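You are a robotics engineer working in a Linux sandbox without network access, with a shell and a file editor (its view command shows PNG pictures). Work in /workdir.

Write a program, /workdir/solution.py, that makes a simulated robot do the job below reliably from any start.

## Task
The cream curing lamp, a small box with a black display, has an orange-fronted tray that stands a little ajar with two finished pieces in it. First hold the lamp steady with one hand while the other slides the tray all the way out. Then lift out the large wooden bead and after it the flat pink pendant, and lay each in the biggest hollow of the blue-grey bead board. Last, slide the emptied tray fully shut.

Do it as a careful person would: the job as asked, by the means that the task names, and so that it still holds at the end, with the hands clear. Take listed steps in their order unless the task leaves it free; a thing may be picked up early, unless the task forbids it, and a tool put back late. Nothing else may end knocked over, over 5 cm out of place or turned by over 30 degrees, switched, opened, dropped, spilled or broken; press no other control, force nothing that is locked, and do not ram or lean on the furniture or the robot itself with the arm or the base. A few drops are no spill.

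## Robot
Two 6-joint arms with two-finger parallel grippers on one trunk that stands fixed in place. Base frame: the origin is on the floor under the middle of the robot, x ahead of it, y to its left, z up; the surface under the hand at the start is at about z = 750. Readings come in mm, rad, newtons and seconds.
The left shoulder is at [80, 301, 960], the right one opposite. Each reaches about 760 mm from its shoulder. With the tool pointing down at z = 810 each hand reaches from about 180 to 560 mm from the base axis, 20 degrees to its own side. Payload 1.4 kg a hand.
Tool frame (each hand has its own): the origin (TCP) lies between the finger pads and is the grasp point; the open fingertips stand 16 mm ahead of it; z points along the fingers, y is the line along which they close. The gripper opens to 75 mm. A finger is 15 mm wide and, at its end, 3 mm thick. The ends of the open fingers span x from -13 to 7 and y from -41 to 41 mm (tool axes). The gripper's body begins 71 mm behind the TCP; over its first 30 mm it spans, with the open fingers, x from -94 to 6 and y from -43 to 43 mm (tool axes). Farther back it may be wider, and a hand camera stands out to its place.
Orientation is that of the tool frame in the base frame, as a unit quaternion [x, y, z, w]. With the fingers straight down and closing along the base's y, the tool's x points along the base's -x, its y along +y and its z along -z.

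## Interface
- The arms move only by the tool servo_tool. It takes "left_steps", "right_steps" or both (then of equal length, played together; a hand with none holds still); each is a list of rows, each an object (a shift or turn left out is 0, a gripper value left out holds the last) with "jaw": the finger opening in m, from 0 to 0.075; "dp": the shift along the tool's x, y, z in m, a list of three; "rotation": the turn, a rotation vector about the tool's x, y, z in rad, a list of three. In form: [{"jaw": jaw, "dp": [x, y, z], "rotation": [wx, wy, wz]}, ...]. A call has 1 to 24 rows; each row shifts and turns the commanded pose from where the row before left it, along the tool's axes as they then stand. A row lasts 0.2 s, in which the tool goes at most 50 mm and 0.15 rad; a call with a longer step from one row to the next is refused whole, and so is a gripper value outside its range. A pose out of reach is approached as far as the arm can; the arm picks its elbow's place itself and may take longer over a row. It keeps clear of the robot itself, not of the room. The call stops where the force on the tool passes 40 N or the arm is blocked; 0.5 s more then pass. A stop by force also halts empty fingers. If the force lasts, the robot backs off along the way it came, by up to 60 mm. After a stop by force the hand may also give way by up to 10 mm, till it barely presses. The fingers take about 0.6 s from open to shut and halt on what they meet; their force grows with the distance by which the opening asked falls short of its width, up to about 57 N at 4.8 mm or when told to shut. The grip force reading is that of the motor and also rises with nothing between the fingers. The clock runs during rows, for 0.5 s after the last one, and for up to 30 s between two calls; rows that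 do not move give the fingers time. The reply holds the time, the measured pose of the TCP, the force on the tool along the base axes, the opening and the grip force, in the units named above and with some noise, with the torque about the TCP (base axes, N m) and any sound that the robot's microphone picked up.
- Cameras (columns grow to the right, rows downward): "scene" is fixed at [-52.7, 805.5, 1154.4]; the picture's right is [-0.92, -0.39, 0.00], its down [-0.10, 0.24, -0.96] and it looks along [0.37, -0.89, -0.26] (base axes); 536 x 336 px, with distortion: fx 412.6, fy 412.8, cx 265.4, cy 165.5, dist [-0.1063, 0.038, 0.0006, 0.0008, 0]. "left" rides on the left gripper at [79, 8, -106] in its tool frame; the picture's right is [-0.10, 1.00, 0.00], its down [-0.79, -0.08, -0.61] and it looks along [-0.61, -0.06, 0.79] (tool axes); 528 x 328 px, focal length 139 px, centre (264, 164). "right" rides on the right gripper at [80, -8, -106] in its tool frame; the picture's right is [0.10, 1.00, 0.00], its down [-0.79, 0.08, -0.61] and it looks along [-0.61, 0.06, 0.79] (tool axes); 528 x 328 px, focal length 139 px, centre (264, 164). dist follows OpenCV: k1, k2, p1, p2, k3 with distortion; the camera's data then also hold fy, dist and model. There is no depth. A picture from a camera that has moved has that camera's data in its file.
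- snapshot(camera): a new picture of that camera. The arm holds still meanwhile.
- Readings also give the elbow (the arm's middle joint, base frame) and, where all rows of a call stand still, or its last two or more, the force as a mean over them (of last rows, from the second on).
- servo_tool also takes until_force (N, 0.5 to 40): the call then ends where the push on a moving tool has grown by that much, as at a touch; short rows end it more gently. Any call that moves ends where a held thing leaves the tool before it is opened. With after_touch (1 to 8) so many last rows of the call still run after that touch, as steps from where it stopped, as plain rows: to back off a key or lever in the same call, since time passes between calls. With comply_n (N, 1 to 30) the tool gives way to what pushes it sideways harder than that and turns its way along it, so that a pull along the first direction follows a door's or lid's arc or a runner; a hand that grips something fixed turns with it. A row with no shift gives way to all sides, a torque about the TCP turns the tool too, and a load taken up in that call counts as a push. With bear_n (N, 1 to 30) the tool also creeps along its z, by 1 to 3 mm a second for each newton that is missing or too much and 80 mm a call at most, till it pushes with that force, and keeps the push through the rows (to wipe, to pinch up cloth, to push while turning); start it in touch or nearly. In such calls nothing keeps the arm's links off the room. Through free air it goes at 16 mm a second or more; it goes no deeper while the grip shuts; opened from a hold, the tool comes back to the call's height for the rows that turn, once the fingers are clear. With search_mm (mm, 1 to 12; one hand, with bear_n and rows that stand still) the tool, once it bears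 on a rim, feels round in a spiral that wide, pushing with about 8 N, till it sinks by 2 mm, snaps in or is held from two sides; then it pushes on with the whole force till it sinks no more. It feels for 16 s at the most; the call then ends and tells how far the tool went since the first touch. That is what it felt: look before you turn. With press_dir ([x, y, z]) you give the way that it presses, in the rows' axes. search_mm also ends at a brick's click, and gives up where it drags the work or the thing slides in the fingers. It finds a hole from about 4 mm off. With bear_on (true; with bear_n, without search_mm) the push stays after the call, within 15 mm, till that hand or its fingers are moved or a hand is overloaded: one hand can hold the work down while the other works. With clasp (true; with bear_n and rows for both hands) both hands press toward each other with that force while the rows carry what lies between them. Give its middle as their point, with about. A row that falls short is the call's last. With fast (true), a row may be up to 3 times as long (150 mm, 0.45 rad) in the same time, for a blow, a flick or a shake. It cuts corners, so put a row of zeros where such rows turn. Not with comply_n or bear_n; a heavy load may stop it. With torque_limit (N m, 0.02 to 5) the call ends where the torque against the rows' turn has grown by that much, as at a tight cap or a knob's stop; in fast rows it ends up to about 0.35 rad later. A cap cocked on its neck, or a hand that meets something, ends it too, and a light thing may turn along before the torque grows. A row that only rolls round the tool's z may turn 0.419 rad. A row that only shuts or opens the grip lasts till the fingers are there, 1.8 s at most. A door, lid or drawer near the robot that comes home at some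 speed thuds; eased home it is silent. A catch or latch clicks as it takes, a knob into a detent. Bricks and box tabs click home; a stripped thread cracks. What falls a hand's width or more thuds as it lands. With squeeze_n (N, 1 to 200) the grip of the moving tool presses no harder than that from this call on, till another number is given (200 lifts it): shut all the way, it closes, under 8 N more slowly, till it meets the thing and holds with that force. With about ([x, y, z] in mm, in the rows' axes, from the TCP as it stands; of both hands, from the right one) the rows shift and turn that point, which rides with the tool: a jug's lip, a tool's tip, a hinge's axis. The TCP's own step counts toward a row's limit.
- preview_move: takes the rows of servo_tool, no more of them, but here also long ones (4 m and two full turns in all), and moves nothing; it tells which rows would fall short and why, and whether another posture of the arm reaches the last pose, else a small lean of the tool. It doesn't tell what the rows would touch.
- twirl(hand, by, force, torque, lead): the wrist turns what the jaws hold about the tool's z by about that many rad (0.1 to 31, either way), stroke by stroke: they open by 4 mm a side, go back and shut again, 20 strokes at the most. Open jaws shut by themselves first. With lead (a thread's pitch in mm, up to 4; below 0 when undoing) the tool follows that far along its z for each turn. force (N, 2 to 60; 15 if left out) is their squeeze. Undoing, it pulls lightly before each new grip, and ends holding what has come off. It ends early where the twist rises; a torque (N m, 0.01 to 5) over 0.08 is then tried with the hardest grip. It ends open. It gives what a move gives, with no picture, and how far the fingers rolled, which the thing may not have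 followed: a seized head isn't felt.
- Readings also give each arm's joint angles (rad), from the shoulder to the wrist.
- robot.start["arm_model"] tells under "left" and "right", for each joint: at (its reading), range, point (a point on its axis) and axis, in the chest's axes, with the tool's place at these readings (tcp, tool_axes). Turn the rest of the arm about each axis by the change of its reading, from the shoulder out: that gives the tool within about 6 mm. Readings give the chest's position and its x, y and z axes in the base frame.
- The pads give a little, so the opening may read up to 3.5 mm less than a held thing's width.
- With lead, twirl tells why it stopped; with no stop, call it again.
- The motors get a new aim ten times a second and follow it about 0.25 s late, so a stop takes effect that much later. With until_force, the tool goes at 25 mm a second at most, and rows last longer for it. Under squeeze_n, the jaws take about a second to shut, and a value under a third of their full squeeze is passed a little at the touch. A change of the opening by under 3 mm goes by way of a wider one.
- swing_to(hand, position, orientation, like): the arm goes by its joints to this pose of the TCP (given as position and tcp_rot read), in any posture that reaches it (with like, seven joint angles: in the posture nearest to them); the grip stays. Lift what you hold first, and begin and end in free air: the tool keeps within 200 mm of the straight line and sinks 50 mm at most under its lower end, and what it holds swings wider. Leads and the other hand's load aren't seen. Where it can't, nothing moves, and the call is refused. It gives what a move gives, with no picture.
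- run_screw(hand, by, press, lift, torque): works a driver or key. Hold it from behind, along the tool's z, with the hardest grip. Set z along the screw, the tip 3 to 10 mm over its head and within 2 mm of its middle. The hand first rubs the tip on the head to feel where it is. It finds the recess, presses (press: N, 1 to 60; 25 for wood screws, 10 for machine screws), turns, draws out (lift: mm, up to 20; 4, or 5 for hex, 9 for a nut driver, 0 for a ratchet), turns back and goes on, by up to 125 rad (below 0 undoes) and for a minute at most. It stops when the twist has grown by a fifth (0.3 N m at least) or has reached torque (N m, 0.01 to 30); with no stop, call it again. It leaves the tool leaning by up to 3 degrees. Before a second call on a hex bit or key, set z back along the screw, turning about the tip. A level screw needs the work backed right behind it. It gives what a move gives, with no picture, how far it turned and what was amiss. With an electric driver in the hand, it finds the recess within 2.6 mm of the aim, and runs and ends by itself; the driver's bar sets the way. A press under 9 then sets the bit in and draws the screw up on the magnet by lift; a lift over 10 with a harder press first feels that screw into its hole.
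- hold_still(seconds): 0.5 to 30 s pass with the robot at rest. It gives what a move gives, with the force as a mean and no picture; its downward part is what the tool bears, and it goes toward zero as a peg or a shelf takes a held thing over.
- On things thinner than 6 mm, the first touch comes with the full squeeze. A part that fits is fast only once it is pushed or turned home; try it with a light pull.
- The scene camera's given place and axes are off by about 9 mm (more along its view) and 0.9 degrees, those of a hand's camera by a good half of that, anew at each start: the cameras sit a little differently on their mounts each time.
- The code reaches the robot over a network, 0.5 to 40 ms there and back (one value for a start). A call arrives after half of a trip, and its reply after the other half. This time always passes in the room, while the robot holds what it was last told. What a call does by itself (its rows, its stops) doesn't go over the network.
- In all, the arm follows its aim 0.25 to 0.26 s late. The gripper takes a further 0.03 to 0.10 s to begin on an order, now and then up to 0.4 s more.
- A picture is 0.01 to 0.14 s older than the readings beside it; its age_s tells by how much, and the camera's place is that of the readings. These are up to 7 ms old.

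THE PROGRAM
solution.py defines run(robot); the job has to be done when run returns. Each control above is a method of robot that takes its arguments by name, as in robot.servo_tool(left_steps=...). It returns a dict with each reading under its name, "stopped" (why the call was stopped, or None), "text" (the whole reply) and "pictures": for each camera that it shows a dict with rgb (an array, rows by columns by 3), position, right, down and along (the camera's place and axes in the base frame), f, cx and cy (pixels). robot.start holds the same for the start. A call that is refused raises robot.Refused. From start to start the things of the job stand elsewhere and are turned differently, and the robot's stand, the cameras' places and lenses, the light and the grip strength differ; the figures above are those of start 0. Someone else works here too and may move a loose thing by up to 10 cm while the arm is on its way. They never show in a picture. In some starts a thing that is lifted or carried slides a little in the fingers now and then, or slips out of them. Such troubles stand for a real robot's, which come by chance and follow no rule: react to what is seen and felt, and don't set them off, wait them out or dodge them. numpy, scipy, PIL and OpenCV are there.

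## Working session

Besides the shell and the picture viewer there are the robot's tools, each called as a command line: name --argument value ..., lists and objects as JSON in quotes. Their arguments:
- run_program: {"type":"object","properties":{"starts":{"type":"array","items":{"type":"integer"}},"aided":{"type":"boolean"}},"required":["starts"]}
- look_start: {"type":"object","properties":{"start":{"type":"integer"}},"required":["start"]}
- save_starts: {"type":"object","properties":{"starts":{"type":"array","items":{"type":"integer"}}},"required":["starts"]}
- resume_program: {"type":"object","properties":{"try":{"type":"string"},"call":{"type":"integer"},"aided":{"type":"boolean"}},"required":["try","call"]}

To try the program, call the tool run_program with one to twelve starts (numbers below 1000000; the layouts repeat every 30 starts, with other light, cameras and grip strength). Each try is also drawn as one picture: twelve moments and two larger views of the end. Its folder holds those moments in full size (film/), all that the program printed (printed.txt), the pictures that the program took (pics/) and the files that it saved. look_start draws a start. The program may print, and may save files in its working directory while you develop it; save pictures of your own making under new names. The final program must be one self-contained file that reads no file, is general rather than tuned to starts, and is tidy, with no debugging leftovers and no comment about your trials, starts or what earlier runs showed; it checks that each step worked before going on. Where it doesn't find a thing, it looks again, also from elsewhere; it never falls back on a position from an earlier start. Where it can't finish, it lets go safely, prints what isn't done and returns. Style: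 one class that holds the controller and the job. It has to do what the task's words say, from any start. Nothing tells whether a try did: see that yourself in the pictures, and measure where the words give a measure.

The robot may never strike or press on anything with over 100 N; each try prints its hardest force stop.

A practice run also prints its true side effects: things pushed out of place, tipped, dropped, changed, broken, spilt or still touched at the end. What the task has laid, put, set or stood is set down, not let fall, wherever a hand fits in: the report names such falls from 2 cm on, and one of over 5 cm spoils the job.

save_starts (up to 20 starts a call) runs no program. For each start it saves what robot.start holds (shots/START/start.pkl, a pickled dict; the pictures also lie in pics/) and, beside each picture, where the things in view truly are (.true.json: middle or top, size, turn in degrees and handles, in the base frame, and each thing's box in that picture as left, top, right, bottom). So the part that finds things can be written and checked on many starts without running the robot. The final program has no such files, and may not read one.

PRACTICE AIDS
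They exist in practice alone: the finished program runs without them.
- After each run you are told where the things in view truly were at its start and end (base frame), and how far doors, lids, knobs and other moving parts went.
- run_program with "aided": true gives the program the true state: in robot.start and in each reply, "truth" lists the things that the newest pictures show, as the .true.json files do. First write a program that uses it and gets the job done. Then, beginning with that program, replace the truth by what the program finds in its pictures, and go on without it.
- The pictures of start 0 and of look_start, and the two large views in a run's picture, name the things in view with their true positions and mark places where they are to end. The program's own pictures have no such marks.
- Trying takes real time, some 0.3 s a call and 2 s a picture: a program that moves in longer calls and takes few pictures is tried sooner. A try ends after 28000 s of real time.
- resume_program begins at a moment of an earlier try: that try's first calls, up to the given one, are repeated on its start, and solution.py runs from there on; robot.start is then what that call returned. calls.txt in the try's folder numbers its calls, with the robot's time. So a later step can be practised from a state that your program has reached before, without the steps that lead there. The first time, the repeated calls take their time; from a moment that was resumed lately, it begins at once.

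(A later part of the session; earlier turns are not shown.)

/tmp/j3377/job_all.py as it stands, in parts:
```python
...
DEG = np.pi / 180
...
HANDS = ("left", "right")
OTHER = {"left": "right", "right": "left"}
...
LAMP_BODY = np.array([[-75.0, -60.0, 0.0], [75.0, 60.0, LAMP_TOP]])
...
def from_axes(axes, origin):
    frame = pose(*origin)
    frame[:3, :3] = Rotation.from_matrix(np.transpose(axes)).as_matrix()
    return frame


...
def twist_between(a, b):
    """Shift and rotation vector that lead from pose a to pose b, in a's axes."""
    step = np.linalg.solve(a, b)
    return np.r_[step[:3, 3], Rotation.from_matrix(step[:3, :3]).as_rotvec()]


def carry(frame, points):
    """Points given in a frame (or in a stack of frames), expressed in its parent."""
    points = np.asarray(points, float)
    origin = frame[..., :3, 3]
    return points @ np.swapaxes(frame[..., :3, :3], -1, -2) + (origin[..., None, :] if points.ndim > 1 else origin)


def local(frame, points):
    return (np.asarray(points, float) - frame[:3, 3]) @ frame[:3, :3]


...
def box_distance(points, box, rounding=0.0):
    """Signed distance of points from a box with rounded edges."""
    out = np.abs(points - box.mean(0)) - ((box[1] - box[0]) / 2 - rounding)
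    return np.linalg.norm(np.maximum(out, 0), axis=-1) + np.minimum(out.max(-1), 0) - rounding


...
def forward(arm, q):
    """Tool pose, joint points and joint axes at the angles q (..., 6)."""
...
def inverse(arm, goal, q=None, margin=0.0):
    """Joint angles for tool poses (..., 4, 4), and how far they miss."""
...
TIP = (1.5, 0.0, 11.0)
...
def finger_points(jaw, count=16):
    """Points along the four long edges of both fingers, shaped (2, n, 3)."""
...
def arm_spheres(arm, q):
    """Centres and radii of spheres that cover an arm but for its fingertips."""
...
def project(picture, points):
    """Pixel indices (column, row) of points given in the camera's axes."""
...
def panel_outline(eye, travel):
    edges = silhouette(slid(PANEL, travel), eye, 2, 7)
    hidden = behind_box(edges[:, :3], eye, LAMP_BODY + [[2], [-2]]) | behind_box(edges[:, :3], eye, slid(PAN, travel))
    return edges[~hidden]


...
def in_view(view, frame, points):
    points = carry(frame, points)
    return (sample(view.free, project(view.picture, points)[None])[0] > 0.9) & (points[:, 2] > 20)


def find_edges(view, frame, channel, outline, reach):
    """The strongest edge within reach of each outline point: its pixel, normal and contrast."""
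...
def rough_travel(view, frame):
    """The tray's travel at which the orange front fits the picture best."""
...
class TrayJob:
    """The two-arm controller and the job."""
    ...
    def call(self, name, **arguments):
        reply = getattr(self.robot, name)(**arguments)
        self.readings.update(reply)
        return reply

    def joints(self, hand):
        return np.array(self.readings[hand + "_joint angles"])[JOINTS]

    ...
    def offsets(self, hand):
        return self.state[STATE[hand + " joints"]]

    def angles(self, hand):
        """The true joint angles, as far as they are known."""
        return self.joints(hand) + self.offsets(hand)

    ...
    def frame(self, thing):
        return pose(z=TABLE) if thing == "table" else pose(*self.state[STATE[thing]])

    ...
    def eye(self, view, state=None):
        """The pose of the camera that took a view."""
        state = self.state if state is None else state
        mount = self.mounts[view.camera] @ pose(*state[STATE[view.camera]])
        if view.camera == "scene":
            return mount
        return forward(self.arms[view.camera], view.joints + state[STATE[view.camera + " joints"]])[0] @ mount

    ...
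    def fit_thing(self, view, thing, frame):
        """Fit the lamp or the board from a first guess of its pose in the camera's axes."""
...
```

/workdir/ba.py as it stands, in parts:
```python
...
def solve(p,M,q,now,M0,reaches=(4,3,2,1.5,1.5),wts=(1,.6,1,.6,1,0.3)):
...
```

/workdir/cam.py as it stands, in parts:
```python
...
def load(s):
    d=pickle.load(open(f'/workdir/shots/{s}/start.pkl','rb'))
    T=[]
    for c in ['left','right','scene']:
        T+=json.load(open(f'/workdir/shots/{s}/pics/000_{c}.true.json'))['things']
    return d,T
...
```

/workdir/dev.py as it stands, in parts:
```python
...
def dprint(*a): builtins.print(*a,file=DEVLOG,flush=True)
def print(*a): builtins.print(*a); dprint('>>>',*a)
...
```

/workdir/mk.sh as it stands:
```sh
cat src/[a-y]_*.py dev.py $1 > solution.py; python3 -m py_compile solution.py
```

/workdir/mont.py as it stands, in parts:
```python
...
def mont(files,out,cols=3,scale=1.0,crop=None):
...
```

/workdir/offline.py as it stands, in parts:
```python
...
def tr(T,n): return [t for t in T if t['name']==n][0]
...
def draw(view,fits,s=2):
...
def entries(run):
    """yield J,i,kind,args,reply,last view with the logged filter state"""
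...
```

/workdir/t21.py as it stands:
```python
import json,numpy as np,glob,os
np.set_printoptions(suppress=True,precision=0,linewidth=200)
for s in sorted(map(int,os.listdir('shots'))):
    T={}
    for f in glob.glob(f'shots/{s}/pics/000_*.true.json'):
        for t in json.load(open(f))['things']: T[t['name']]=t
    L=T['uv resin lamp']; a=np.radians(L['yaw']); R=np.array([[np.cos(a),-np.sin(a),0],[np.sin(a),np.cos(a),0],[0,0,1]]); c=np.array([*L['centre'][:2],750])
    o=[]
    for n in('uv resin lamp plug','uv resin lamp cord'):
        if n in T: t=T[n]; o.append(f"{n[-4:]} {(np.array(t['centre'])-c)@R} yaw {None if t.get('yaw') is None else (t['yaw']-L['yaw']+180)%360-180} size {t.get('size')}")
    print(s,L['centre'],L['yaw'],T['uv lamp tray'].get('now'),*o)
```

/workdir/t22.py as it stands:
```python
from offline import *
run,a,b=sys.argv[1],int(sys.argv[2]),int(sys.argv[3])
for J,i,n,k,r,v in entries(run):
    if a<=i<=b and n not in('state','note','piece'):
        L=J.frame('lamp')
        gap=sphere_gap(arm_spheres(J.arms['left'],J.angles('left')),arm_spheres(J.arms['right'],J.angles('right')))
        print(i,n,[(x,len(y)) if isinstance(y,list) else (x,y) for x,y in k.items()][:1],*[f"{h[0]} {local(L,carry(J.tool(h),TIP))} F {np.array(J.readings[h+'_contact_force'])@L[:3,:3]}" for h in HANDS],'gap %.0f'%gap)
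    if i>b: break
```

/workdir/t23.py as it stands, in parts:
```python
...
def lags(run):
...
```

View /tmp/a.png

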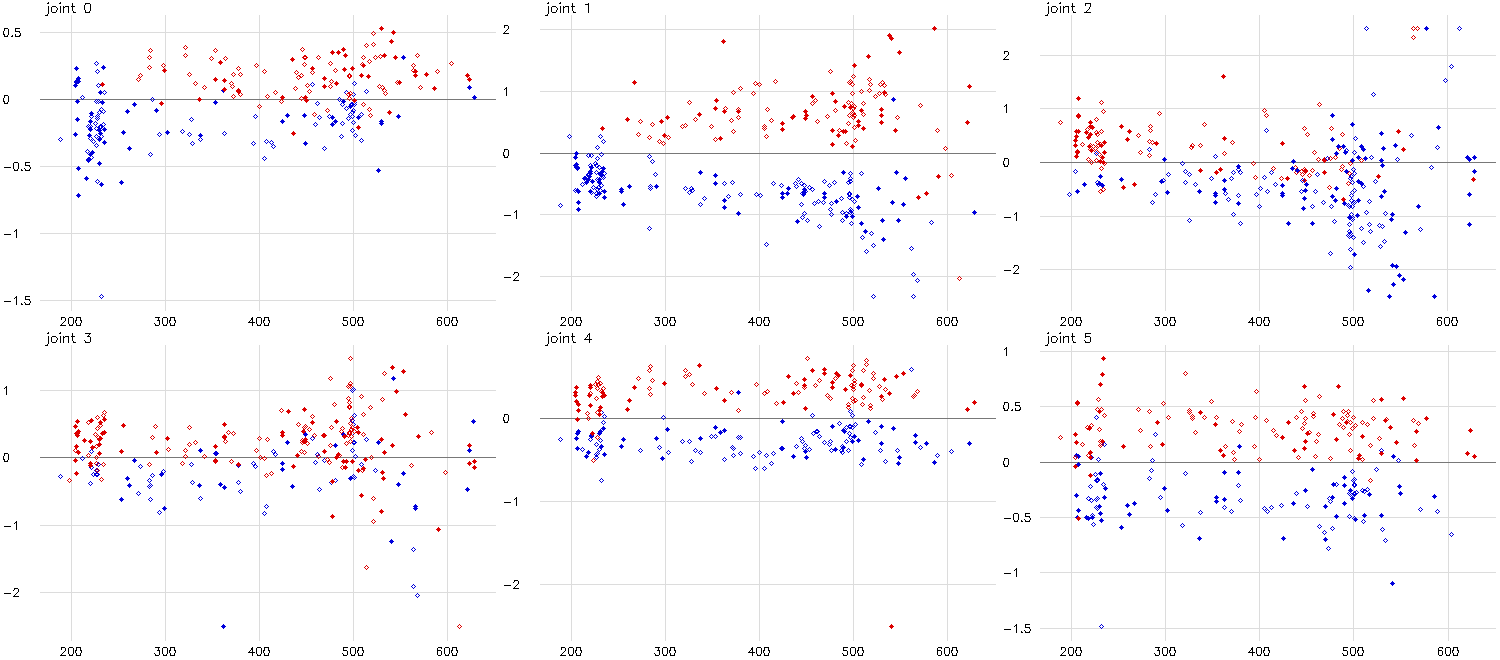

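```bash
cd /workdir; cat > t25.py <<'E'
from offline import *
from t23 import lags
run,hand,a,b=sys.argv[1],sys.argv[2],int(sys.argv[3]),int(sys.argv[4])
log=pickle.load(open(f'runs/{run}/log.pkl','rb'))
for d in lags(run):
    if d['hand']==hand and a<=d['i']<=b:
        r=log[d['i']][2]; nxt=[x[2] for x in log[d['i']+1:] if hand+'_position' in x[2]][0]
        print(d['i'],len(d['Q'])-1,'reach %.0f'%np.linalg.norm(d['T'][:2,3]-d['base']),'fk-read',d['T'][:3,3]-r[hand+'_position'],'cmd-fk',d['Tc'][:3,3]-d['T'][:3,3],'q',(d['q']/DEG)[1:4],'mv',(d['q']-d['q0'])[:4]/DEG,'lag',(d['Q'][-1]-d['q'])[:4]/DEG,'F',d['F'], 'z %.0f'%d['T'][2,3])
E
python3 t25.py 012_start0 right 0 145
```

```text
10 10 reach 497 fk-read [-0.1 -0.2 -0.3] cmd-fk [ 5.  -0.6 -1. ] q [50.  50.  64.4] mv [-30.7  24.3 -21.7 -18.9] lag [-0.   0.7 -1.  -0.3] F [-8.6 -2.7 -1.8] z 903
13 11 reach 543 fk-read [ 0.1 -0.1  0.3] cmd-fk [-3.1  4.7  3.5] q [48.7 43.2 59.3] mv [38.  -1.3 -6.8 -5.1] lag [ 0.5  0.9 -2.3  1.2] F [1.8 3.1 0.6] z 955
16 21 reach 204 fk-read [-0.1 -0.2  0.3] cmd-fk [-1.4  0.7 -1.4] q [ -9.4 109.9  74.9] mv [-89.  -58.1  66.7  15.6] lag [ 0.1 -0.1  0.4 -0. ] F [ 4.  -2.4  2.9] z 992
29 24 reach 541 fk-read [-0.1 -0.3 -0.3] cmd-fk [ -8.7  12.6 -11.1] q [55.4 49.  53.1] mv [ 96.   64.8 -61.1 -21.8] lag [ 0.4  1.8 -1.1 -1.2] F [-3.3 -2.  -1. ] z 870
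32 5 reach 541 fk-read [-0.6 -0.2  0.1] cmd-fk [ -1.   -1.3 -10.8] q [58.1 56.8 43.2] mv [ 0.7  2.7  7.8 -9.9] lag [-0.1  1.3 -0.1 -0.3] F [ -5.9 -10.2   2.2] z 812
35 1 reach 542 fk-read [0.2 0.2 0.8] cmd-fk [ 2.2  1.8 -7.4] q [58.  56.8 43. ] mv [-0.2 -0.1  0.  -0.2] lag [-0.3  1.1 -0.4 -0.8] F [-1.9 -2.2  2.6] z 813
36 1 reach 542 fk-read [-0.4 -0.2  0. ] cmd-fk [ 2.7  1.9 -6.7] q [58.1 56.7 43. ] mv [-0.1  0.1 -0.1  0. ] lag [-0.3  1.1 -0.5 -0.8] F [-6.2 -7.2  1.7] z 812
37 1 reach 544 fk-read [-0.5 -0.4 -0.4] cmd-fk [ 3.2  0.2 -4.1] q [58.1 56.9 42.3] mv [ 0.   0.   0.2 -0.7] lag [-0.3  0.9 -0.7 -0.1] F [-2.7 -4.   1.5] z 812
38 4 reach 548 fk-read [-0.1  0.4  0.8] cmd-fk [ -8.8  -4.2 -27.2] q [58.  57.8 40.4] mv [-0.3 -0.1  0.9 -1.9] lag [ 0.   2.2  1.5 -1.5] F [-1.9 -3.1  8.1] z 811
42 5 reach 545 fk-read [-0.1 -0.2  0.6] cmd-fk [ 0.9  5.1 12.4] q [55.6 51.8 49.1] mv [ 0.  -2.4 -6.1  8.7] lag [ 0.  -0.3 -1.9  1. ] F [-2.  -5.1 -3.5] z 856
43 22 reach 206 fk-read [ 0.2  0.  -0.2] cmd-fk [-1.5  2.6 -1.2] q [ -9.  109.6  74.9] mv [-96.9 -64.6  57.8  25.8] lag [ 0.1 -0.2  0.5  0.2] F [0.4 1.4 0.7] z 992
48 20 reach 578 fk-read [-0.4 -0.  -0.1] cmd-fk [-5.1 -0.9 -7.6] q [63.8 34.3 55.4] mv [ 79.9  72.8 -75.4 -19.7] lag [ 0.2 -0.7  2.9 -1.4] F [-1.7 -1.5  1. ] z 874
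51 4 reach 568 fk-read [ 0.2 -0.5 -0.1] cmd-fk [0.9 3.3 6.6] q [61.7 45.8 47.5] mv [ 0.3 -2.1 11.5 -7.9] lag [ 0.2 -0.1 -1.1  0.5] F [-3.3 -4.7 -1.4] z 840
52 1 reach 574 fk-read [-0.1  0.2 -0.3] cmd-fk [-0.8  0.6 -5. ] q [62.9 42.1 49.3] mv [ 0.1  1.2 -3.7  1.8] lag [ 0.1  0.3  0.5 -0.7] F [1.1 0.5 2. ] z 846
53 6 reach 574 fk-read [ 0.4 -0.3  0.6] cmd-fk [ -3.5  -2.2 -21.3] q [61.9 46.3 45.4] mv [-0.3 -1.   4.2 -3.9] lag [ 0.1  1.6  1.3 -1.4] F [3.6 3.1 5.7] z 838
70 3 reach 571 fk-read [ 0.5 -0.6  0.5] cmd-fk [-0.5  2.3  2.4] q [62.2 44.7 47.8] mv [ 0.1  0.3 -1.7  2.6] lag [ 0.3  0.  -0.6  0.3] F [-2.1 -1.9 -1.5] z 840
71 2 reach 569 fk-read [-0.1  0.1 -0.4] cmd-fk [ 2.1  2.5 10.7] q [62.7 40.6 52.1] mv [ 0.1  0.5 -4.1  4.3] lag [ 0.1 -0.7 -0.8  0.3] F [-6.2 -7.7 -2.4] z 854
72 20 reach 208 fk-read [-0.2  0.2  0.1] cmd-fk [-5.4 -0.4 -0.8] q [ -8.4 109.2  74.8] mv [-79.5 -71.1  68.6  22.7] lag [-0.7 -0.8  0.9  0.1] F [ 5.7 -1.4  2.1] z 991
83 23 reach 586 fk-read [ 0.3 -0.5 -0.5] cmd-fk [-1.1  2.6 -4.5] q [65.3 33.8 53. ] mv [ 95.7  73.7 -75.5 -21.8] lag [ 0.1  2.  -3.   1.3] F [ -7.8 -14.2  -1.1] z 860
87 6 reach 584 fk-read [0.1 0.1 0.4] cmd-fk [  0.8  -2.4 -10.1] q [65.8 46.7 39.9] mv [ -0.1   0.5  12.9 -13.1] lag [-0.3  1.7 -1.3  0.8] F [2.1 4.7 1.1] z 799
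91 3 reach 593 fk-read [-0.4 -0.  -0.1] cmd-fk [-0.8 -0.9 -6.8] q [71.1 40.1 41.4] mv [ 0.3  5.3 -6.6  1.5] lag [-0.   0.9 -0.5  0.1] F [-1.8 -4.   0.4] z 781
92 1 reach 591 fk-read [ 0.1 -0.5 -0.1] cmd-fk [0.9 2.1 8.4] q [70.6 40.8 41.3] mv [-0.2 -0.5  0.7 -0.1] lag [-0.1 -1.   0.4 -0.3] F [ 8.  12.7 -2.2] z 783
93 1 reach 593 fk-read [0.1 0.2 0.3] cmd-fk [ 1.2  4.4 12.1] q [70.7 40.2 41.4] mv [ 0.1  0.1 -0.6  0.1] lag [ 0.1 -1.3  0.3 -0.5] F [-1.4 -0.9 -2.6] z 785
94 4 reach 593 fk-read [ 0.3 -0.4 -0.4] cmd-fk [ -2.3  -3.4 -12.8] q [70.6 43.8 37.5] mv [-0.2 -0.1  3.6 -4. ] lag [ 0.1  1.7 -1.   0.7] F [3.8 7.7 1.1] z 771
98 4 reach 592 fk-read [-0.4 -0.5 -0.3] cmd-fk [ 2.1  5.1 12.1] q [69.9 41.4 41. ] mv [ 0.2 -1.4 -0.8  2.4] lag [ 0.1 -0.4 -1.5  0.7] F [ 0.7  0.5 -2. ] z 786
99 6 reach 590 fk-read [ 0.4 -0.4 -0.8] cmd-fk [-0.4  3.3  1.3] q [72.8 20.1 60.3] mv [ -0.1   2.9 -21.3  19.3] lag [ 0.2 -0.4  0.7 -1.1] F [-2.1 -5.8  0.1] z 853
100 13 reach 553 fk-read [0.1 0.  0.5] cmd-fk [0.7 2.3 6.7] q [58.4 46.3 51.7] mv [-42.9 -14.4  26.2  -8.6] lag [ 0.3 -0.8  0.2 -0.2] F [13.5  4.3  0.4] z 857
103 5 reach 553 fk-read [ 0.4 -0.6  0.2] cmd-fk [ -1.9  -1.  -10.7] q [60.4 55.5 40.3] mv [  0.7   2.    9.2 -11.4] lag [ 0.1  1.3 -0.2 -0.1] F [ 1.  -0.2  2.2] z 800
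106 3 reach 550 fk-read [ 0.1 -0.2  0.4] cmd-fk [ -2.4  -1.8 -11.2] q [61.9 57.1 37.8] mv [ 0.   1.5  1.6 -2.5] lag [ 0.1  1.   0.5 -0.8] F [-2.7 -1.2  1.8] z 780
107 1 reach 551 fk-read [ 0.1 -0.2  0.6] cmd-fk [1.3 0.8 1.8] q [61.7 57.5 37.3] mv [-0.1 -0.2  0.4 -0.5] lag [ 0.1 -0.3  0.2 -0.4] F [10.4  3.8 -1.8] z 780
108 1 reach 555 fk-read [ 0.3 -0.4  0.2] cmd-fk [3.6 2.8 8.3] q [62.  56.1 37.9] mv [ 0.2  0.3 -1.4  0.6] lag [ 0.  -1.1  0.6 -1. ] F [-5.5 -2.2 -1.6] z 784
109 5 reach 552 fk-read [-0.5 -0.  -0.5] cmd-fk [-2.9 -1.3 -8.6] q [63.2 58.6 34.5] mv [-0.1  1.2  2.5 -3.4] lag [-0.1  0.8  0.4 -0.4] F [4.6 0.4 1.2] z 763
112 4 reach 555 fk-read [-0.3 -0.  -0.3] cmd-fk [2.8 0.9 9.8] q [61.8 56.8 37.2] mv [ 0.2 -1.4 -1.7  2.7] lag [ 0.  -1.  -0.1  0.1] F [ 1.8  0.9 -2.2] z 783
113 7 reach 555 fk-read [-0.3  0.5 -0.5] cmd-fk [ 3.   1.4 10.2] q [57.8 46.3 51.4] mv [ -0.1  -4.  -10.5  14.2] lag [ 0.1 -0.4 -1.3  0.6] F [ 1.8  2.  -1.3] z 862
114 3 reach 548 fk-read [ 0.2 -0.2  0.6] cmd-fk [0.9 0.5 7.4] q [55.8 51.  49.1] mv [-0.9 -2.   4.7 -2.3] lag [-0.1 -1.1  0.6 -0.4] F [7.  2.8 0.2] z 858
120 16 reach 208 fk-read [-0.3  0.2  0.5] cmd-fk [-6.   1.1 -0.3] q [ -8.7 109.2  74.8] mv [-52.8 -64.5  58.2  25.7] lag [-0.5 -0.9  0.9  0.4] F [ 4.4 -1.1  2.2] z 992
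128 21 reach 549 fk-read [-0.4  0.   0. ] cmd-fk [-0.9  3.2 -4.6] q [58.5 44.5 54.8] mv [ 95.2  67.2 -64.7 -20.1] lag [ 0.1  1.6 -2.1  0.8] F [ 0.6 -0.1  0.8] z 863
132 6 reach 547 fk-read [-0.   0.4  0.6] cmd-fk [-3.2 -0.3 -7.6] q [61.8 54.  43. ] mv [  0.    3.3   9.5 -11.8] lag [ 0.3  1.2 -0.7  0.4] F [-5.9 -9.7  0.9] z 793
136 2 reach 552 fk-read [-0.2  0.2  0.5] cmd-fk [ 0.1  2.  -4.6] q [62.9 53.7 41.4] mv [ 0.3  1.1 -0.3 -1.5] lag [ 0.1  1.  -1.  -0. ] F [ 0.6 -0.2 -0.3] z 786
137 1 reach 555 fk-read [ 0.5 -0.2  0.1] cmd-fk [1.  1.  2.2] q [62.9 53.4 41.1] mv [-0.2  0.  -0.3 -0.3] lag [-0.1  0.2 -0.9  0.6] F [ 6.3 10.3 -1.1] z 788
138 1 reach 553 fk-read [-0.4 -0.4 -0.4] cmd-fk [1.4 2.4 8.7] q [62.9 53.5 41.3] mv [0.  0.  0.1 0.2] lag [-0.1 -0.6 -0.6  0.5] F [ 1.5  1.6 -1.8] z 787
139 1 reach 555 fk-read [ 0.1 -0.1  0.7] cmd-fk [0.9 2.4 8. ] q [62.8 52.9 41.8] mv [-0.1 -0.1 -0.6  0.5] lag [ 0.1 -0.8 -0.   0. ] F [ 7.2 13.1 -2.5] z 791
140 1 reach 552 fk-read [ 0.2 -0.2 -0.4] cmd-fk [0.1 1.5 5.8] q [62.6 53.8 41.4] mv [ 0.1 -0.2  0.9 -0.4] lag [ 0.1 -0.7  0.2 -0. ] F [ 4.5  7.1 -0.4] z 788
141 6 reach 549 fk-read [ 0.3 -0.6 -0.1] cmd-fk [ -1.4  -1.  -13.4] q [63.9 55.  39.6] mv [ 0.1  1.3  1.2 -1.8] lag [ 0.1  1.3  0.6 -1.4] F [-2.  -5.3  4.6] z 772
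145 4 reach 552 fk-read [-0.7  0.1  0.1] cmd-fk [ 2.8  3.8 12.7] q [62.7 53.8 41.3] mv [-0.1 -1.2 -1.4  2.8] lag [-0.1 -0.9 -1.   0.7] F [ 3.3  6.2 -2.2] z 788
```

```bash
cd /workdir; cat > t26.py <<'E'
from offline import *
for run in sys.argv[1:]:
    log=pickle.load(open(f'runs/{run}/log.pkl','rb'))
    J=TrayJob(SimpleNamespace(start=log[0][2])); o=[]
    for i,(n,k,r) in enumerate(log):
        if n in('state','note','piece'): continue
        J.readings.update(r)
        if n=='snapshot' and k['camera'] in HANDS:
            c=k['camera']; p=r['pictures'][c]; E=from_axes([p[x] for x in('right','down','along')],p['position'])
            t=twist_between(forward(J.arms[c],J.joints(c))[0]@J.mounts[c],E)
            o.append('%d:%.1f/%.2f'%(i,np.linalg.norm(t[:3]),np.linalg.norm(t[3:])/DEG))
    print(run,list(r.keys())[:6] if 0 else '',*o)
print([ (k,type(v).__name__) for k,v in [x for x in log if x[0]=='snapshot'][0][2].items()]); print([x for x in log if x[0]=='snapshot'][0][2]['text'])
print(log[10][2]['text'][:1500])
E
python3 t26.py 012_start0 012_start12
```

```text
012_start0  11:0.3/0.06 14:0.8/0.05 18:0.4/0.16 21:0.5/0.11 24:1.0/0.06 30:8.0/1.21 33:1.0/0.07 45:1.0/0.07 49:0.6/0.12 56:0.9/0.09 59:0.8/0.05 74:0.6/0.10 77:0.4/0.07 84:0.8/0.16 88:1.3/0.13 101:0.6/0.07 104:0.3/0.10 115:0.7/0.06 122:0.3/0.06 129:1.3/0.06 133:1.6/0.21 148:0.8/0.07 151:0.9/0.04 162:0.5/0.02 169:0.2/0.06 172:0.5/0.03 180:0.5/0.10 185:0.8/0.06 190:0.6/0.06 195:0.8/0.04 199:1.9/0.06 207:2.2/0.18 212:1.9/0.11 215:1.1/0.10 219:0.4/0.10 225:0.5/0.13
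012_start12  11:1.7/0.20 14:1.1/0.14 18:0.3/0.09 21:1.4/0.22 25:1.3/0.20 34:0.9/0.17 37:0.7/0.14 52:0.6/0.07 55:1.1/0.14 58:0.8/0.21 64:0.9/0.25 68:0.6/0.12 72:0.5/0.13 93:1.4/0.22 100:0.6/0.19 103:0.6/0.13 113:0.2/0.13 116:0.4/0.19 118:0.4/0.19 131:0.7/0.08 138:0.7/0.20 144:0.5/0.20 147:0.6/0.14 151:1.0/0.18 174:0.6/0.07 181:1.6/0.20 184:1.8/0.25 195:0.5/0.16 198:0.3/0.16 200:0.5/0.15 213:1.5/0.26 220:0.6/0.20 223:0.9/0.15 231:1.7/0.08 236:1.2/0.14 240:1.9/0.27 246:1.8/0.22
[('stopped', 'NoneType'), ('text', 'str'), ('taken', 'str'), ('truth', 'list'), ('pictures', 'dict')]
taken
time_s: 10.4
left_position: [253.2, 419.2, 993.6]
left_tcp_rot: [-0.284, 0.954, 0.006, 0.093]
left_contact_force: [2.2, 0.7, 1.3]
left_torque: [0.02, 0.04, 0.0]
left_gripper_width: 75.0
left_grasp_force: 0.0
left_joint angles: [-0.583, -0.171, 0.0, 1.911, 1.22, 1.529, 0.0]
left_elbow: [39.0, 286.0, 1220.0]
right_position: [523.2, -183.4, 902.6]
right_tcp_rot: [0.796, -0.602, 0.046, 0.037]
right_contact_force: [-11.7, -4.0, -2.9]
right_torque: [0.09, -0.03, -0.08]
right_gripper_width: 75.0
right_grasp_force: 0.0
right_joint angles: [0.379, 0.92, 0.0, 0.826, 1.412, 1.688, -1.466]
right_elbow: [274.1, -214.8, 1119.9]
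right joints allow a turn about the tool's z of: [0.349, -0.524]
chest position: [-0.0, 0.0, 960.0]
chest axes: [[1.0, 0.0, 0.0], [0.0, 1.0, 0.0], [0.0, 0.0, 1.0]]
```

```bash
cd /workdir; cat > t27.py <<'E'
from offline import *
from t23 import lags
run,idx=sys.argv[1],int(sys.argv[2])
D={d['i']:d for d in lags(run)}
for J,i,n,k,r,v in entries(run):
    if i==idx-1: qo=J.angles(OTHER[D[idx]['hand']])
    if i==idx:
        d=D[i]; h=d['hand']; B=arm_spheres(J.arms[OTHER[h]],qo)
        for q in d['Q']:
            A=arm_spheres(J.arms[h],q+J.offsets(h)); G=np.linalg.norm(A[0][:,None]-B[0],axis=-1)-A[1][:,None]-B[1]
            print(forward(J.arms[h],q)[0][:3,3],q/DEG,'gap %.0f'%G.min(),np.unravel_index(G.argmin(),G.shape))
        print(r['text'][:60], qo/DEG, J.angles(OTHER[h])/DEG)
    if i==idx+1:
        c=h; p=r['pictures'][c]; E=from_axes([p[x] for x in('right','down','along')],p['position'])
        q=inverse(J.arms[c],E@np.linalg.inv(J.mounts[c]),J.joints(c))[0]; print('then',q/DEG,'reply',J.joints(c)/DEG,p['age_s']); break
E
python3 t27.py 012_start0 29 | tail -14; grep -n "" runs/012_start0/calls.txt | sed -n '17,26p' | cut -c1-150
```

```text
[447.6 -38.2 982.5] [35.4 40.9 47.9 73.5 92.6 -4.8] gap 98 (np.int64(2), np.int64(14))
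[437.1   0.9 965. ] [40.  43.4 47.8 70.2 92.8 -5. ] gap 58 (np.int64(2), np.int64(14))
[421.3  38.6 943.7] [44.6 45.9 48.4 66.7 93.  -5.1] gap 24 (np.int64(2), np.int64(14))
[402.3  76.2 923.1] [49.2 48.5 48.7 62.9 93.1 -5.2] gap 4 (np.int64(1), np.int64(14))
[390.8  94.4 912.3] [51.5 49.7 49.2 60.8 93.2 -5.3] gap -8 (np.int64(0), np.int64(14))
[379.2 112.5 901.5] [53.8 51.2 48.9 59.1 93.3 -5.3] gap -10 (np.int64(0), np.int64(14))
[366.  130.2 891.1] [56.1 52.5 49.1 57.1 93.4 -5.3] gap 1 (np.int64(3), np.int64(14))
[352.8 147.9 880.8] [58.4 54.2 48.5 55.4 93.5 -5.4] gap 19 (np.int64(3), np.int64(14))
[337.4 164.2 869.8] [60.7 55.5 48.6 53.5 93.5 -5.4] gap 42 (np.int64(3), np.int64(14))
[322.1 180.6 858.8] [62.9 57.3 47.9 51.9 93.6 -5.4] gap 48 (np.int64(22), np.int64(18))
time_s: 34.2
left_position: [453.2, 200.5, 845.9]
left_tcp_r [ 4.5 43.2 78.9 64.8 82.4 72.3] [ 3.  43.3 79.2 63.9 80.8 69.7]
then [63.2 55.9 49.5 52.7 96.5 -4.3] reply [62.5 55.4 49.  53.1 97.2 -4.3] 0.049
17:17 34.2 s servo_tool
18:18 34.2 s snapshot
19:19 36.3 s servo_tool
20:20 36.3 s snapshot
21:21 37.1 s servo_tool
22:22 37.9 s servo_tool
23:23 38.6 s servo_tool
24:24 39.9 s servo_tool
25:25 41.9 s hold_still
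26:26 43.1 s servo_tool
```

```bash
cd /workdir; cat > t28.py <<'E'
from offline import *
run=sys.argv[1]; ims=[]
for J,i,n,k,r,v in entries(run):
    if n=='note' and k['tag']=='leaned' and i>100:
        L=J.frame('lamp')
        for name in('goal','tool'):
            T=np.linalg.solve(L,r[name]); P=carry(T,finger_points(0,60).reshape(-1,3))
            d=box_distance(P,LAMP_BODY,6); print(i,name,carry(T,TIP),'z axis',T[:3,2].round(2).tolist(),'gap',d.min().round(1),P[d.argmin()])
    if n=='snapshot' and i in map(int,sys.argv[2:]): ims.append(v.picture['rgb'])
mont(ims,'/tmp/a.png',2,1.5)
E
python3 t28.py 012_start0 180 207 && echo ok
```

```text
179 goal [-45.4 -77.5  37.2] z axis [0.13, 0.0, -0.99] gap 4.5 [-72.8 -63.8  57. ]
179 tool [-44.9 -82.8  35.9] z axis [0.13, -0.05, -0.99] gap 8.1 [-77.  -65.6  58.9]
184 goal [-46.  -77.8  37. ] z axis [0.13, 0.0, -0.99] gap 5.0 [-73.4 -64.1  56.8]
184 tool [-44.9 -80.3  37. ] z axis [0.14, -0.07, -0.99] gap 5.7 [-74.  -64.6  56.9]
189 goal [-45.5 -79.2  36.9] z axis [0.13, 0.0, -0.99] gap 6.4 [-74.5 -65.1  58.1]
189 tool [-45.2 -74.1  37.3] z axis [0.14, -0.07, -0.99] gap 0.5 [-71.5 -60.   54.5]
206 goal [ 20.7 -69.   37. ] z axis [-0.03, 0.28, -0.96] gap 4.1 [ 16.7 -64.1  37.6]
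206 tool [ 21.2 -69.5  32.8] z axis [-0.03, 0.24, -0.97] gap 4.5 [ 17.2 -64.5  33.2]
ok
```

```bash
cd /workdir; cat > t29.py <<'E'
from offline import *
ims=[]
for spec in sys.argv[1:]:
    run,idx=spec.split(':'); idx=[int(x) for x in idx.split(',')]
    for J,i,n,k,r,v in entries(run):
        if n=='state' and i-1 in idx:
            f=J.fit_thing(v,'lamp',np.linalg.solve(J.eye(v),J.frame('lamp'))); eye=local(f.frame,(0,0,0)); t=f.travel
            rt=rough_travel(v,f.frame); O=panel_outline(eye,rt); tr_=tr(J.truth,'uv lamp tray')['now'] if J.truth else None
            px,nr,c=find_edges(v,f.frame,'orange',O,1.5) if len(O) else (0,0,np.zeros(0))
            print(run,i-1,'eye',eye,'rough',rt,'fit',t,'true',tr_,'n',len(O),'in view',in_view(v,f.frame,O[:,:3]).sum(),'contrast',np.round(c*100).astype(int))
            f.travel=rt; im=draw(v,[('lamp',f)],3); c=((project(v.picture,carry(f.frame,np.array([0,-50-rt/2,57.]))))*3).astype(int)
            im=np.pad(im,((300,300),(300,300),(0,0))); ims.append(im[c[1]+300-200:c[1]+300+200,c[0]+300-250:c[0]+300+250])
mont(ims,'/tmp/a.png',3)
E
python3 t29.py 012_start27:50,152,155,171,176,179 && echo ok
```

```text
012_start27 50 eye [ 21.5 -70.  279.9] rough 94.5 fit None true 95.0 n 31 in view 8 contrast [4 3 0 0 0 0 0 0 0 0 0 0 0 0 0 0 0 0 0 4 4 5 5 5 5 0 0 0 0 0 0]
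012_start27 152 eye [  9.  -43.  286.1] rough 97.5 fit None true 94.0 n 31 in view 31 contrast [5 4 5 4 5 4 5 5 6 5 5 6 6 6 6 5 0 0 5 2 4 5 5 5 6 2 4 4 4 4 3]
012_start27 155 eye [ 89.9  47.  334.7] rough 99.0 fit None true 94.0 n 31 in view 31 contrast [6 6 6 6 6 6 5 6 6 6 5 6 6 5 6 6 6 5 5 4 6 6 6 6 5 4 5 5 5 5 4]
012_start27 171 eye [ 19.4 -25.  156.4] rough 3.0 fit None true -0.0 n 18 in view 14 contrast [0 0 0 0 0 0 0 0 0 0 0 0 0 0 0 0 0 0]
012_start27 176 eye [ 22.   19.7 304.8] rough 3.0 fit None true -0.0 n 18 in view 18 contrast [0 0 0 0 0 0 0 0 0 0 0 0 0 0 0 0 0 0]
012_start27 179 eye [  84.2 -111.4  348.1] rough -3.0 fit None true -0.0 n 48 in view 48 contrast [2 0 0 2 0 0 2 0 0 0 0 2 0 0 0 0 0 0 4 4 4 3 3 4 4 4 4 4 3 3 4 4 3 4 3 4 2 2 2 3 3 3 1 2 2 2 4 4]
ok
```

save_starts --starts '[35,65,57,87]'

```text
shots/35: start.pkl, pics/000_scene.true.json, pics/000_right.true.json, pics/000_left.true.json
shots/65: start.pkl, pics/000_scene.true.json, pics/000_right.true.json, pics/000_left.true.json
shots/57: start.pkl, pics/000_scene.true.json, pics/000_right.true.json, pics/000_left.true.json
shots/87: start.pkl, pics/000_scene.true.json, pics/000_right.true.json, pics/000_left.true.json
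```

View /tmp/a.png

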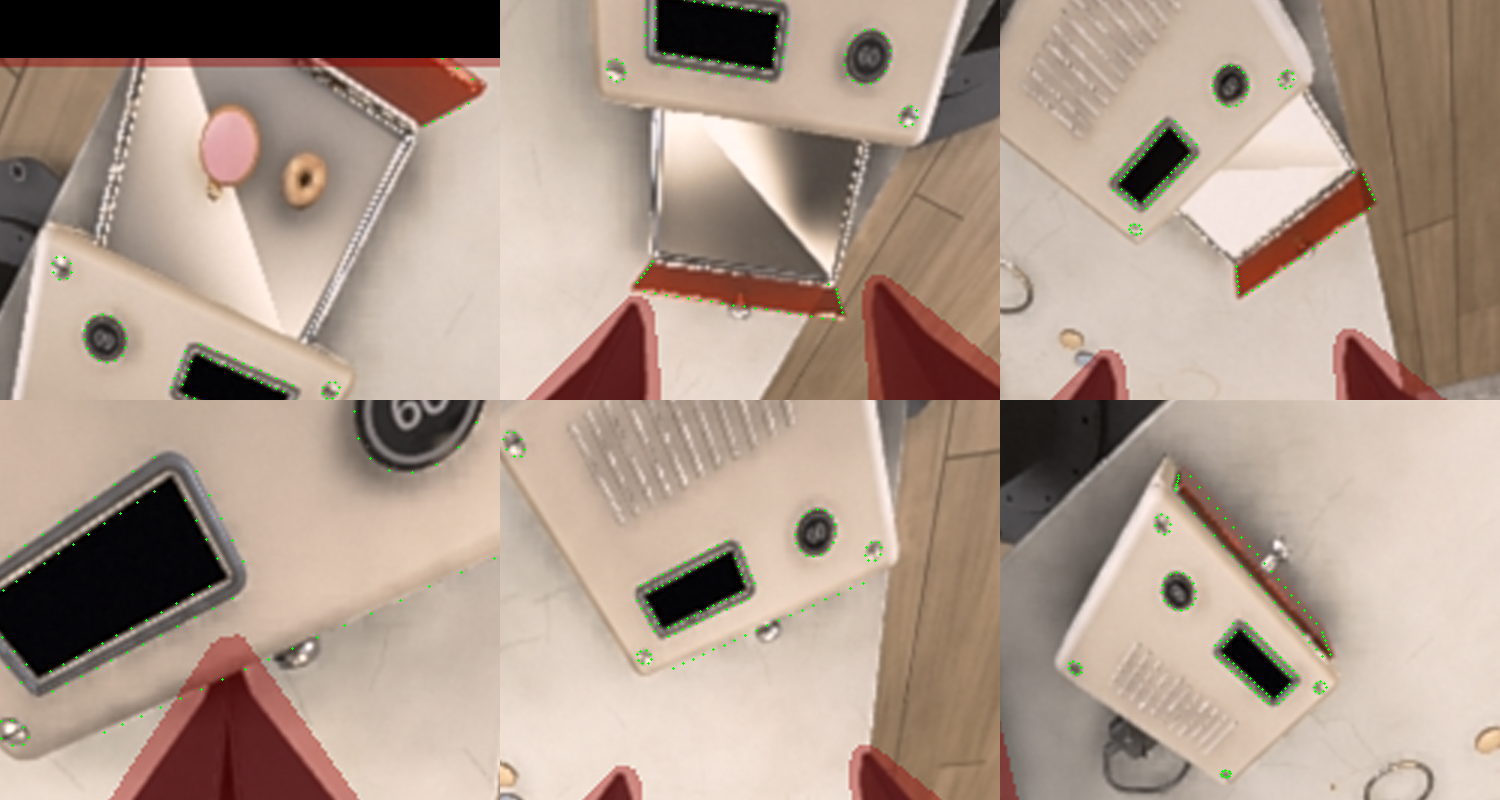

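```bash
cd /workdir; python3 t21.py | grep -E "^(5|27|35|65|57|87) "
```

```text
5 [391.0, -95.0, 790.0] 119.0 15.5 plug [ -60. -138.   23.] yaw 127.0 size [36.0, 40.0, 43.0] cord [-36. -28.  20.] yaw None size None
27 [322.0, -11.0, 790.0] 153.0 20.0 plug [-21. 131.  21.] yaw 73.0 size [36.0, 40.0, 43.0] cord [-38. 117.  20.] yaw None size None
35 [391.0, -95.0, 790.0] 119.0 15.5 plug [ -60. -138.   23.] yaw 127.0 size [36.0, 40.0, 43.0] cord [-36. -28.  20.] yaw None size None
57 [322.0, -11.0, 790.0] 153.0 20.0 plug [-21. 131.  21.] yaw 73.0 size [36.0, 40.0, 43.0] cord [-38. 117.  20.] yaw None size None
65 [391.0, -95.0, 790.0] 119.0 15.5 plug [ -60. -138.   23.] yaw 127.0 size [36.0, 40.0, 43.0] cord [-36. -28.  20.] yaw None size None
87 [322.0, -11.0, 790.0] 153.0 20.0 plug [-21. 131.  21.] yaw 73.0 size [36.0, 40.0, 43.0] cord [-38. 117.  20.] yaw None size None
```

```bash
cd /workdir; python3 t22.py 012_start5 37 45 | cut -c1-170; python3 t22.py 012_start27 38 44| cut -c1-170;  python3 t22.py 012_start0 62 68| cut -c1-170; sed -e "s/ \['.*//" runs/012_start12/dev.txt | cut -c1-150 | grep -v " see "
```

```text
37 servo_tool [('left_steps', 1)] l [  7.6 -89.4  62.6] F [8.7 4.  1.8] r [-9.2 40.  82.8] F [1.2 1.8 9.5] gap 49
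38 servo_tool [('left_steps', 4)] l [  8.2 -89.1  42.2] F [-1.9 -0.   1.4] r [-9.2 40.  82.8] F [1.2 2.2 9.6] gap 52
40 servo_tool [('left_steps', 17)] l [   8.2 -124.5   40.9] F [2.9 8.6 0.8] r [-6.6 23.  82.5] F [ 1.7 -0.3  5.6] gap 71
41 servo_tool [('left_steps', 24)] l [   7.4 -133.2   41. ] F [ 8.7 11.5  1.6] r [-6.8 21.8 81.8] F [ 1.1 -0.5  6. ] gap 77
42 servo_tool [('left_steps', 1)] l [   7.9 -134.2   41. ] F [ 8.2 12.7  1.2] r [-6.8 21.8 81.8] F [ 1.4 -0.2  4.4] gap 78
44 servo_tool [('left_steps', 9)] l [   7.9 -133.3   43.3] F [-7.7  0.9  0. ] r [-6.8 21.8 81.8] F [1.4 0.2 4.3] gap 75
45 servo_tool [('left_steps', 24)] l [  11.  -166.1   43.6] F [1.6 4.2 2. ] r [-8.9 33.4 73.3] F [0.7 0.2 2.5] gap 109
38 servo_tool [('left_steps', 1)] l [  7.1 -92.3  64.7] F [-4.9 -0.8 -1.6] r [-2.4 32.7 83.2] F [-1.2  0.9 10.2] gap 47
39 servo_tool [('left_steps', 4)] l [  6.6 -93.3  46.6] F [ 0.2 -0.6  1.7] r [-2.4 32.7 83.2] F [-1.   0.4 10.6] gap 53
41 servo_tool [('left_steps', 17)] l [   7.4 -172.7   44.5] F [5.3 2.1 0.3] r [-3.1 32.9 83.2] F [-1.   0.8 10.4] gap 133
42 servo_tool [('left_steps', 5)] l [   6.4 -177.3   44.6] F [ 1.1  3.8 -0.6] r [-3.1 32.9 83.2] F [-1.7  1.2 10. ] gap 138
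44 servo_tool [('left_steps', 3)] l [   7.3 -169.1   42.9] F [-5.2 -1.4 -1.8] r [-3.1 32.9 83.2] F [-1.1  0.3 10.8] gap 130
62 servo_tool [('left_steps', 1)] l [-22.8 -85.6  63.7] F [ 1.3 -2.  -1.8] r [38.8 11.8 86. ] F [-2.1  2.1  5.2] gap 42
63 servo_tool [('left_steps', 4)] l [-22.9 -86.3  43.5] F [1.  0.3 1.8] r [38.8 11.8 86. ] F [-1.4  2.   6.1] gap 41
65 servo_tool [('left_steps', 18)] l [ -22.  -171.9   48.7] F [ 0.7  1.3 -1. ] r [38.7 11.4 85.2] F [-1.5  1.4  5.3] gap 73
66 servo_tool [('left_steps', 6)] l [ -23.4 -177.8   50.6] F [ 2.3  5.2 -1.9] r [38.6 11.1 85.3] F [-1.8  0.4  5.4] gap 79
68 servo_tool [('left_steps', 3)] l [ -22.6 -170.3   50.8] F [-0.9 -4.1 -0.7] r [38.2 11.4 85.5] F [-2.   1.8  5.7] gap 70
[22 t26] plan 2.6 left [ 0.8  8.   3.2  0.1 -0.1  0.1] [29.7 24.3 93.3] 0.7
[31 t43] hold right miss(lamp axes) [-1.4  1.1  1.7] F [-1.   0.1  5.9] slant 37.0 w 0.0
[41 t52] hook left miss(lamp axes) [-0.3  1.3 -0.1] F [0.5 0.9 3.2] slant 8.6 w 40.0
[44 t57] leaned left miss(lamp axes) [-0.6  3.2  1.3] F [ 4.7  0.2 -1.7] slant 6.9 w 40.3
[60 t74] piece left bead tray [ -21.8 -116.3   14. ] loop None err [-8.2 11.5 -5.2] 1
[61 t74] piece left pendant tray [  15.1 -114.5   14. ] loop 90.0 err [-9.3 13.5 -0.1] 1
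[65 t77] relay left 0.2 0.2 0.1 0.2 [360. -60.   0.]
[69 t86] piece left bead tray [ -22.9 -116.3   14. ] loop None err [-7.3 12.2 -5.1] 1
[73 t88] piece left bead tray [ -22.9 -116.4   14. ] loop None err [-7.4 12.7 -5.2] 1
[78 t93] pick left miss(lamp axes) [-1.5  1.2 -1.3] F [-0.2  0.8  1.3] slant 11.5 w 35.0
[80 t94] gripped left miss(lamp axes) [-2.7  0.9  2. ] F [ 2.4 -1.8  0.6] slant 11.5 w 18.0
[87 t105] lay left miss(lamp axes) [-1.4  1.4 -0.1] F [ 0.9 -4.6  2.9] slant 11.5 w 18.0
[95 t113] piece left bead table [358. -61.   0.] loop None err [-5.  6. -7.] 1
[96 t113] piece left pendant -- []
[97 t113] direct right 0.1 0.3 0.1 0.3
[100 t122] piece right bead table [355.4 -62.7   0. ] loop None err [-7.6  4.3 -7. ] 1
[103 t123] piece right bead table [356.2 -63.    0. ] loop None err [-6.8  4.  -7. ] 1
[106 t126] pick right miss(lamp axes) [-3.3  0.1 -0.1] F [-1.   0.   2.4] slant 17.2 w 35.0
[108 t128] gripped right miss(lamp axes) [-3.3  0.7  0. ] F [ 1.2 -0.2  2.1] slant 17.2 w 18.0
[125 t141] lay right miss(lamp axes) [-1.6  0.9  0.9] F [ 3.5 -1.4  2.5] slant 17.2 w 18.0
[133 t147] piece right bead big hollow [-18.3  45.6   4. ] loop None err [ 0.3 15.8 -7.6] 1
[134 t147] piece right pendant --
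[140 t155] piece left bead --
[141 t155] piece left pendant tray [  15.2 -113.5   14. ] loop 90.0 err [-9.2 15.4 -0.2] 1
[145 t158] relay left 0.9 0.3 0.1 0.3 [430. -50.   0.]
[148 t163] piece left pendant tray [  14.9 -114.1   14. ] loop 90.0 err [-9.1 16.6 -0.1] 1
[152 t165] piece left pendant tray [  14.4 -115.    14. ] loop 230.0 err [-9.1 17.6 -0.1] 1
[157 t169] pick left miss(lamp axes) [-0.8  1.3  2. ] F [-0.3  0.1  1.1] slant 17.2 w 43.4
[159 t171] gripped left miss(lamp axes) [-1.4  0.7  1.9] F [-1.3  2.   2. ] slant 17.2 w 25.7
[168 t183] lay left miss(lamp axes) [-0.4 -0.4 -0.1] F [ 0.7 -2.8  3.8] slant 17.2 w 25.7
[176 t189] piece left bead --
[177 t189] piece left pendant table [430.4 -54.8   0. ] loop 300.0 err [-3.6 10.2 -2. ] 1
[178 t189] direct right 0.4 0.4 0.2 0.4
[181 t197] piece right pendant --
[184 t199] piece right pendant table [430.9 -47.8   0. ] loop 290.0 err [-3.1 17.2 -2. ] 1
[188 t203] pick right miss(lamp axes) [-0.4 -0.5 -0.7] F [3.7 1.  5.6] slant 22.9 w 42.8
[190 t204] gripped right miss(lamp axes) [-3.1  0.9 -0.1] F [-0.6 -0.9  3.3] slant 22.9 w 25.7
[207 t218] lay right miss(lamp axes) [-0.4  0.9  0.2] F [-1.  -0.1  3.2] slant 22.9 w 25.7
[215 t226] piece right bead big hollow [-18.7  45.5   4. ] loop None err [ 0.7 15.7 -7.5] 1
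[216 t226] piece right pendant big hollow [16.7 41.5  4. ] loop 270.0 err [ 3.2 18.9 -2.7] 1
[221 t236] shut plan 0.3 left [25.4 37.7 -2.  -0.1 -0.2  0.1 -0.1]
[221 t236] shut plan 8.9 right [48.  40.  -1.2 -0.2 -0.5  0.1 -0.2]
[226 t243] front left miss(lamp axes) [-2.5  1.6  2.4] F [-0.8 -0.8  1.5] slant 13.8 w 22.6
[229 t250] leaned left miss(lamp axes) [-2.  -2.3  3.3] F [ 4.3 -4.9  0.9] slant 11.3 w 0.0
[242 t265] piece right bead big hollow [-17.7  45.    4. ] loop None err [ 2.  18.3 -7.5] 1
[243 t265] piece right pendant big hollow [17.7 40.8  4. ] loop 260.0 err [ 4.4 21.3 -2.8] 1
[248 t267] piece right bead big hollow [-16.8  44.    4. ] loop None err [ 2.4 17.3 -7.4] 1
[249 t267] piece right pendant big hollow [19.  39.6  4. ] loop 260.0 err [ 5.1 20.  -2.7] 1
>>> The job is done.
```

```bash
cd /workdir; cat > m2.py <<'E'
def dev_main(J):
    for k in range(10):
        J.call('hold_still',seconds=30)
        r=J.call('snapshot',camera='scene')
        dprint(k,[(t['name'][-5:],t['centre'],t.get('yaw')) for t in r['truth'] if t['name'] in('uv resin lamp','uv resin lamp plug','uv resin lamp cord')])
E
sh mk.sh m2.py
```

```text
(no output)
```

run_program --starts '[27]' --aided true

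```text
start 27: the program ran to its end; ended at 306 s after 20 calls; force stops 0; side effects: none; picture: runs/014_start27/film.png
truly, at the start (base frame, mm): uv resin lamp middle [322.0, -11.0, 790.0], turned 153.0 degrees; uv lamp tray middle [341.0, 27.0, 768.0], slid to 20.0 (shut 0.0, open 95.0); large wooden bead middle [361.0, 17.0, 771.0], turned 153.0 degrees; near bead board big well top [274.0, -395.0, 754.0], turned -180.0 degrees; resin pendant middle [325.0, 29.0, 766.0], turned 153.0 degrees; uv lamp start key middle [300.0, 34.0, 829.0], slid to -0.0 (shut 0.0, open 2.0); uv resin lamp plug middle [281.0, -137.0, 771.0], turned -134.0 degrees; white triangle scoop middle [368.0, -307.0, 770.0], turned 26.0 degrees; uv resin lamp cord middle [303.0, -133.0, 770.0]; near bead board middle [274.0, -350.0, 757.0], turned -180.0 degrees; clear elastic spool middle [175.0, -332.0, 770.0], turned 180.0 degrees; metal bangle middle [555.0, -117.0, 753.0], turned -135.0 degrees; cleaner start key middle [660.0, -224.0, 801.0], slid to -0.0 (shut 0.0, open 2.0); pouch drawstring middle [211.0, -540.0, 753.0]; long steel tweezers middle [530.0, -531.0, 780.0], turned 2.0 degrees; resin pendant middle [613.0, -41.0, 752.0], turned -105.0 degrees
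truly, at the end (base frame, mm): uv resin lamp middle [322.0, -11.0, 790.0], turned 153.0 degrees; uv lamp tray middle [341.0, 27.0, 768.0], slid to 20.0 (shut 0.0, open 95.0); large wooden bead middle [361.0, 17.0, 771.0], turned 153.0 degrees; near bead board big well top [274.0, -395.0, 754.0], turned -180.0 degrees; resin pendant middle [325.0, 29.0, 766.0], turned 153.0 degrees; uv lamp start key middle [300.0, 34.0, 829.0], slid to -0.0 (shut 0.0, open 2.0); uv resin lamp plug middle [281.0, -137.0, 771.0], turned -134.0 degrees; white triangle scoop middle [368.0, -307.0, 770.0], turned 26.0 degrees; uv resin lamp cord middle [303.0, -133.0, 770.0]; near bead board middle [274.0, -350.0, 757.0], turned -180.0 degrees; clear elastic spool middle [175.0, -332.0, 770.0], turned 180.0 degrees; metal bangle middle [555.0, -117.0, 753.0], turned -135.0 degrees; cleaner start key middle [660.0, -224.0, 801.0], slid to -0.0 (shut 0.0, open 2.0); pouch drawstring middle [211.0, -540.0, 753.0]; long steel tweezers middle [530.0, -531.0, 780.0], turned 2.0 degrees; resin pendant middle [613.0, -41.0, 752.0], turned -105.0 degrees
truly, parts that move: uv lamp tray slides from 0 (shut) to 95 (open) mm: 20 at the start, 20 to 20 on the way, 20 at the end; uv lamp start key slides from 0 (shut) to 2 (open) mm: -0 at the start, -0 to -0 on the way, -0 at the end; cleaner start key slides from 0 (shut) to 2 (open) mm: -0 at the start, -0 to -0 on the way, -0 at the end
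```

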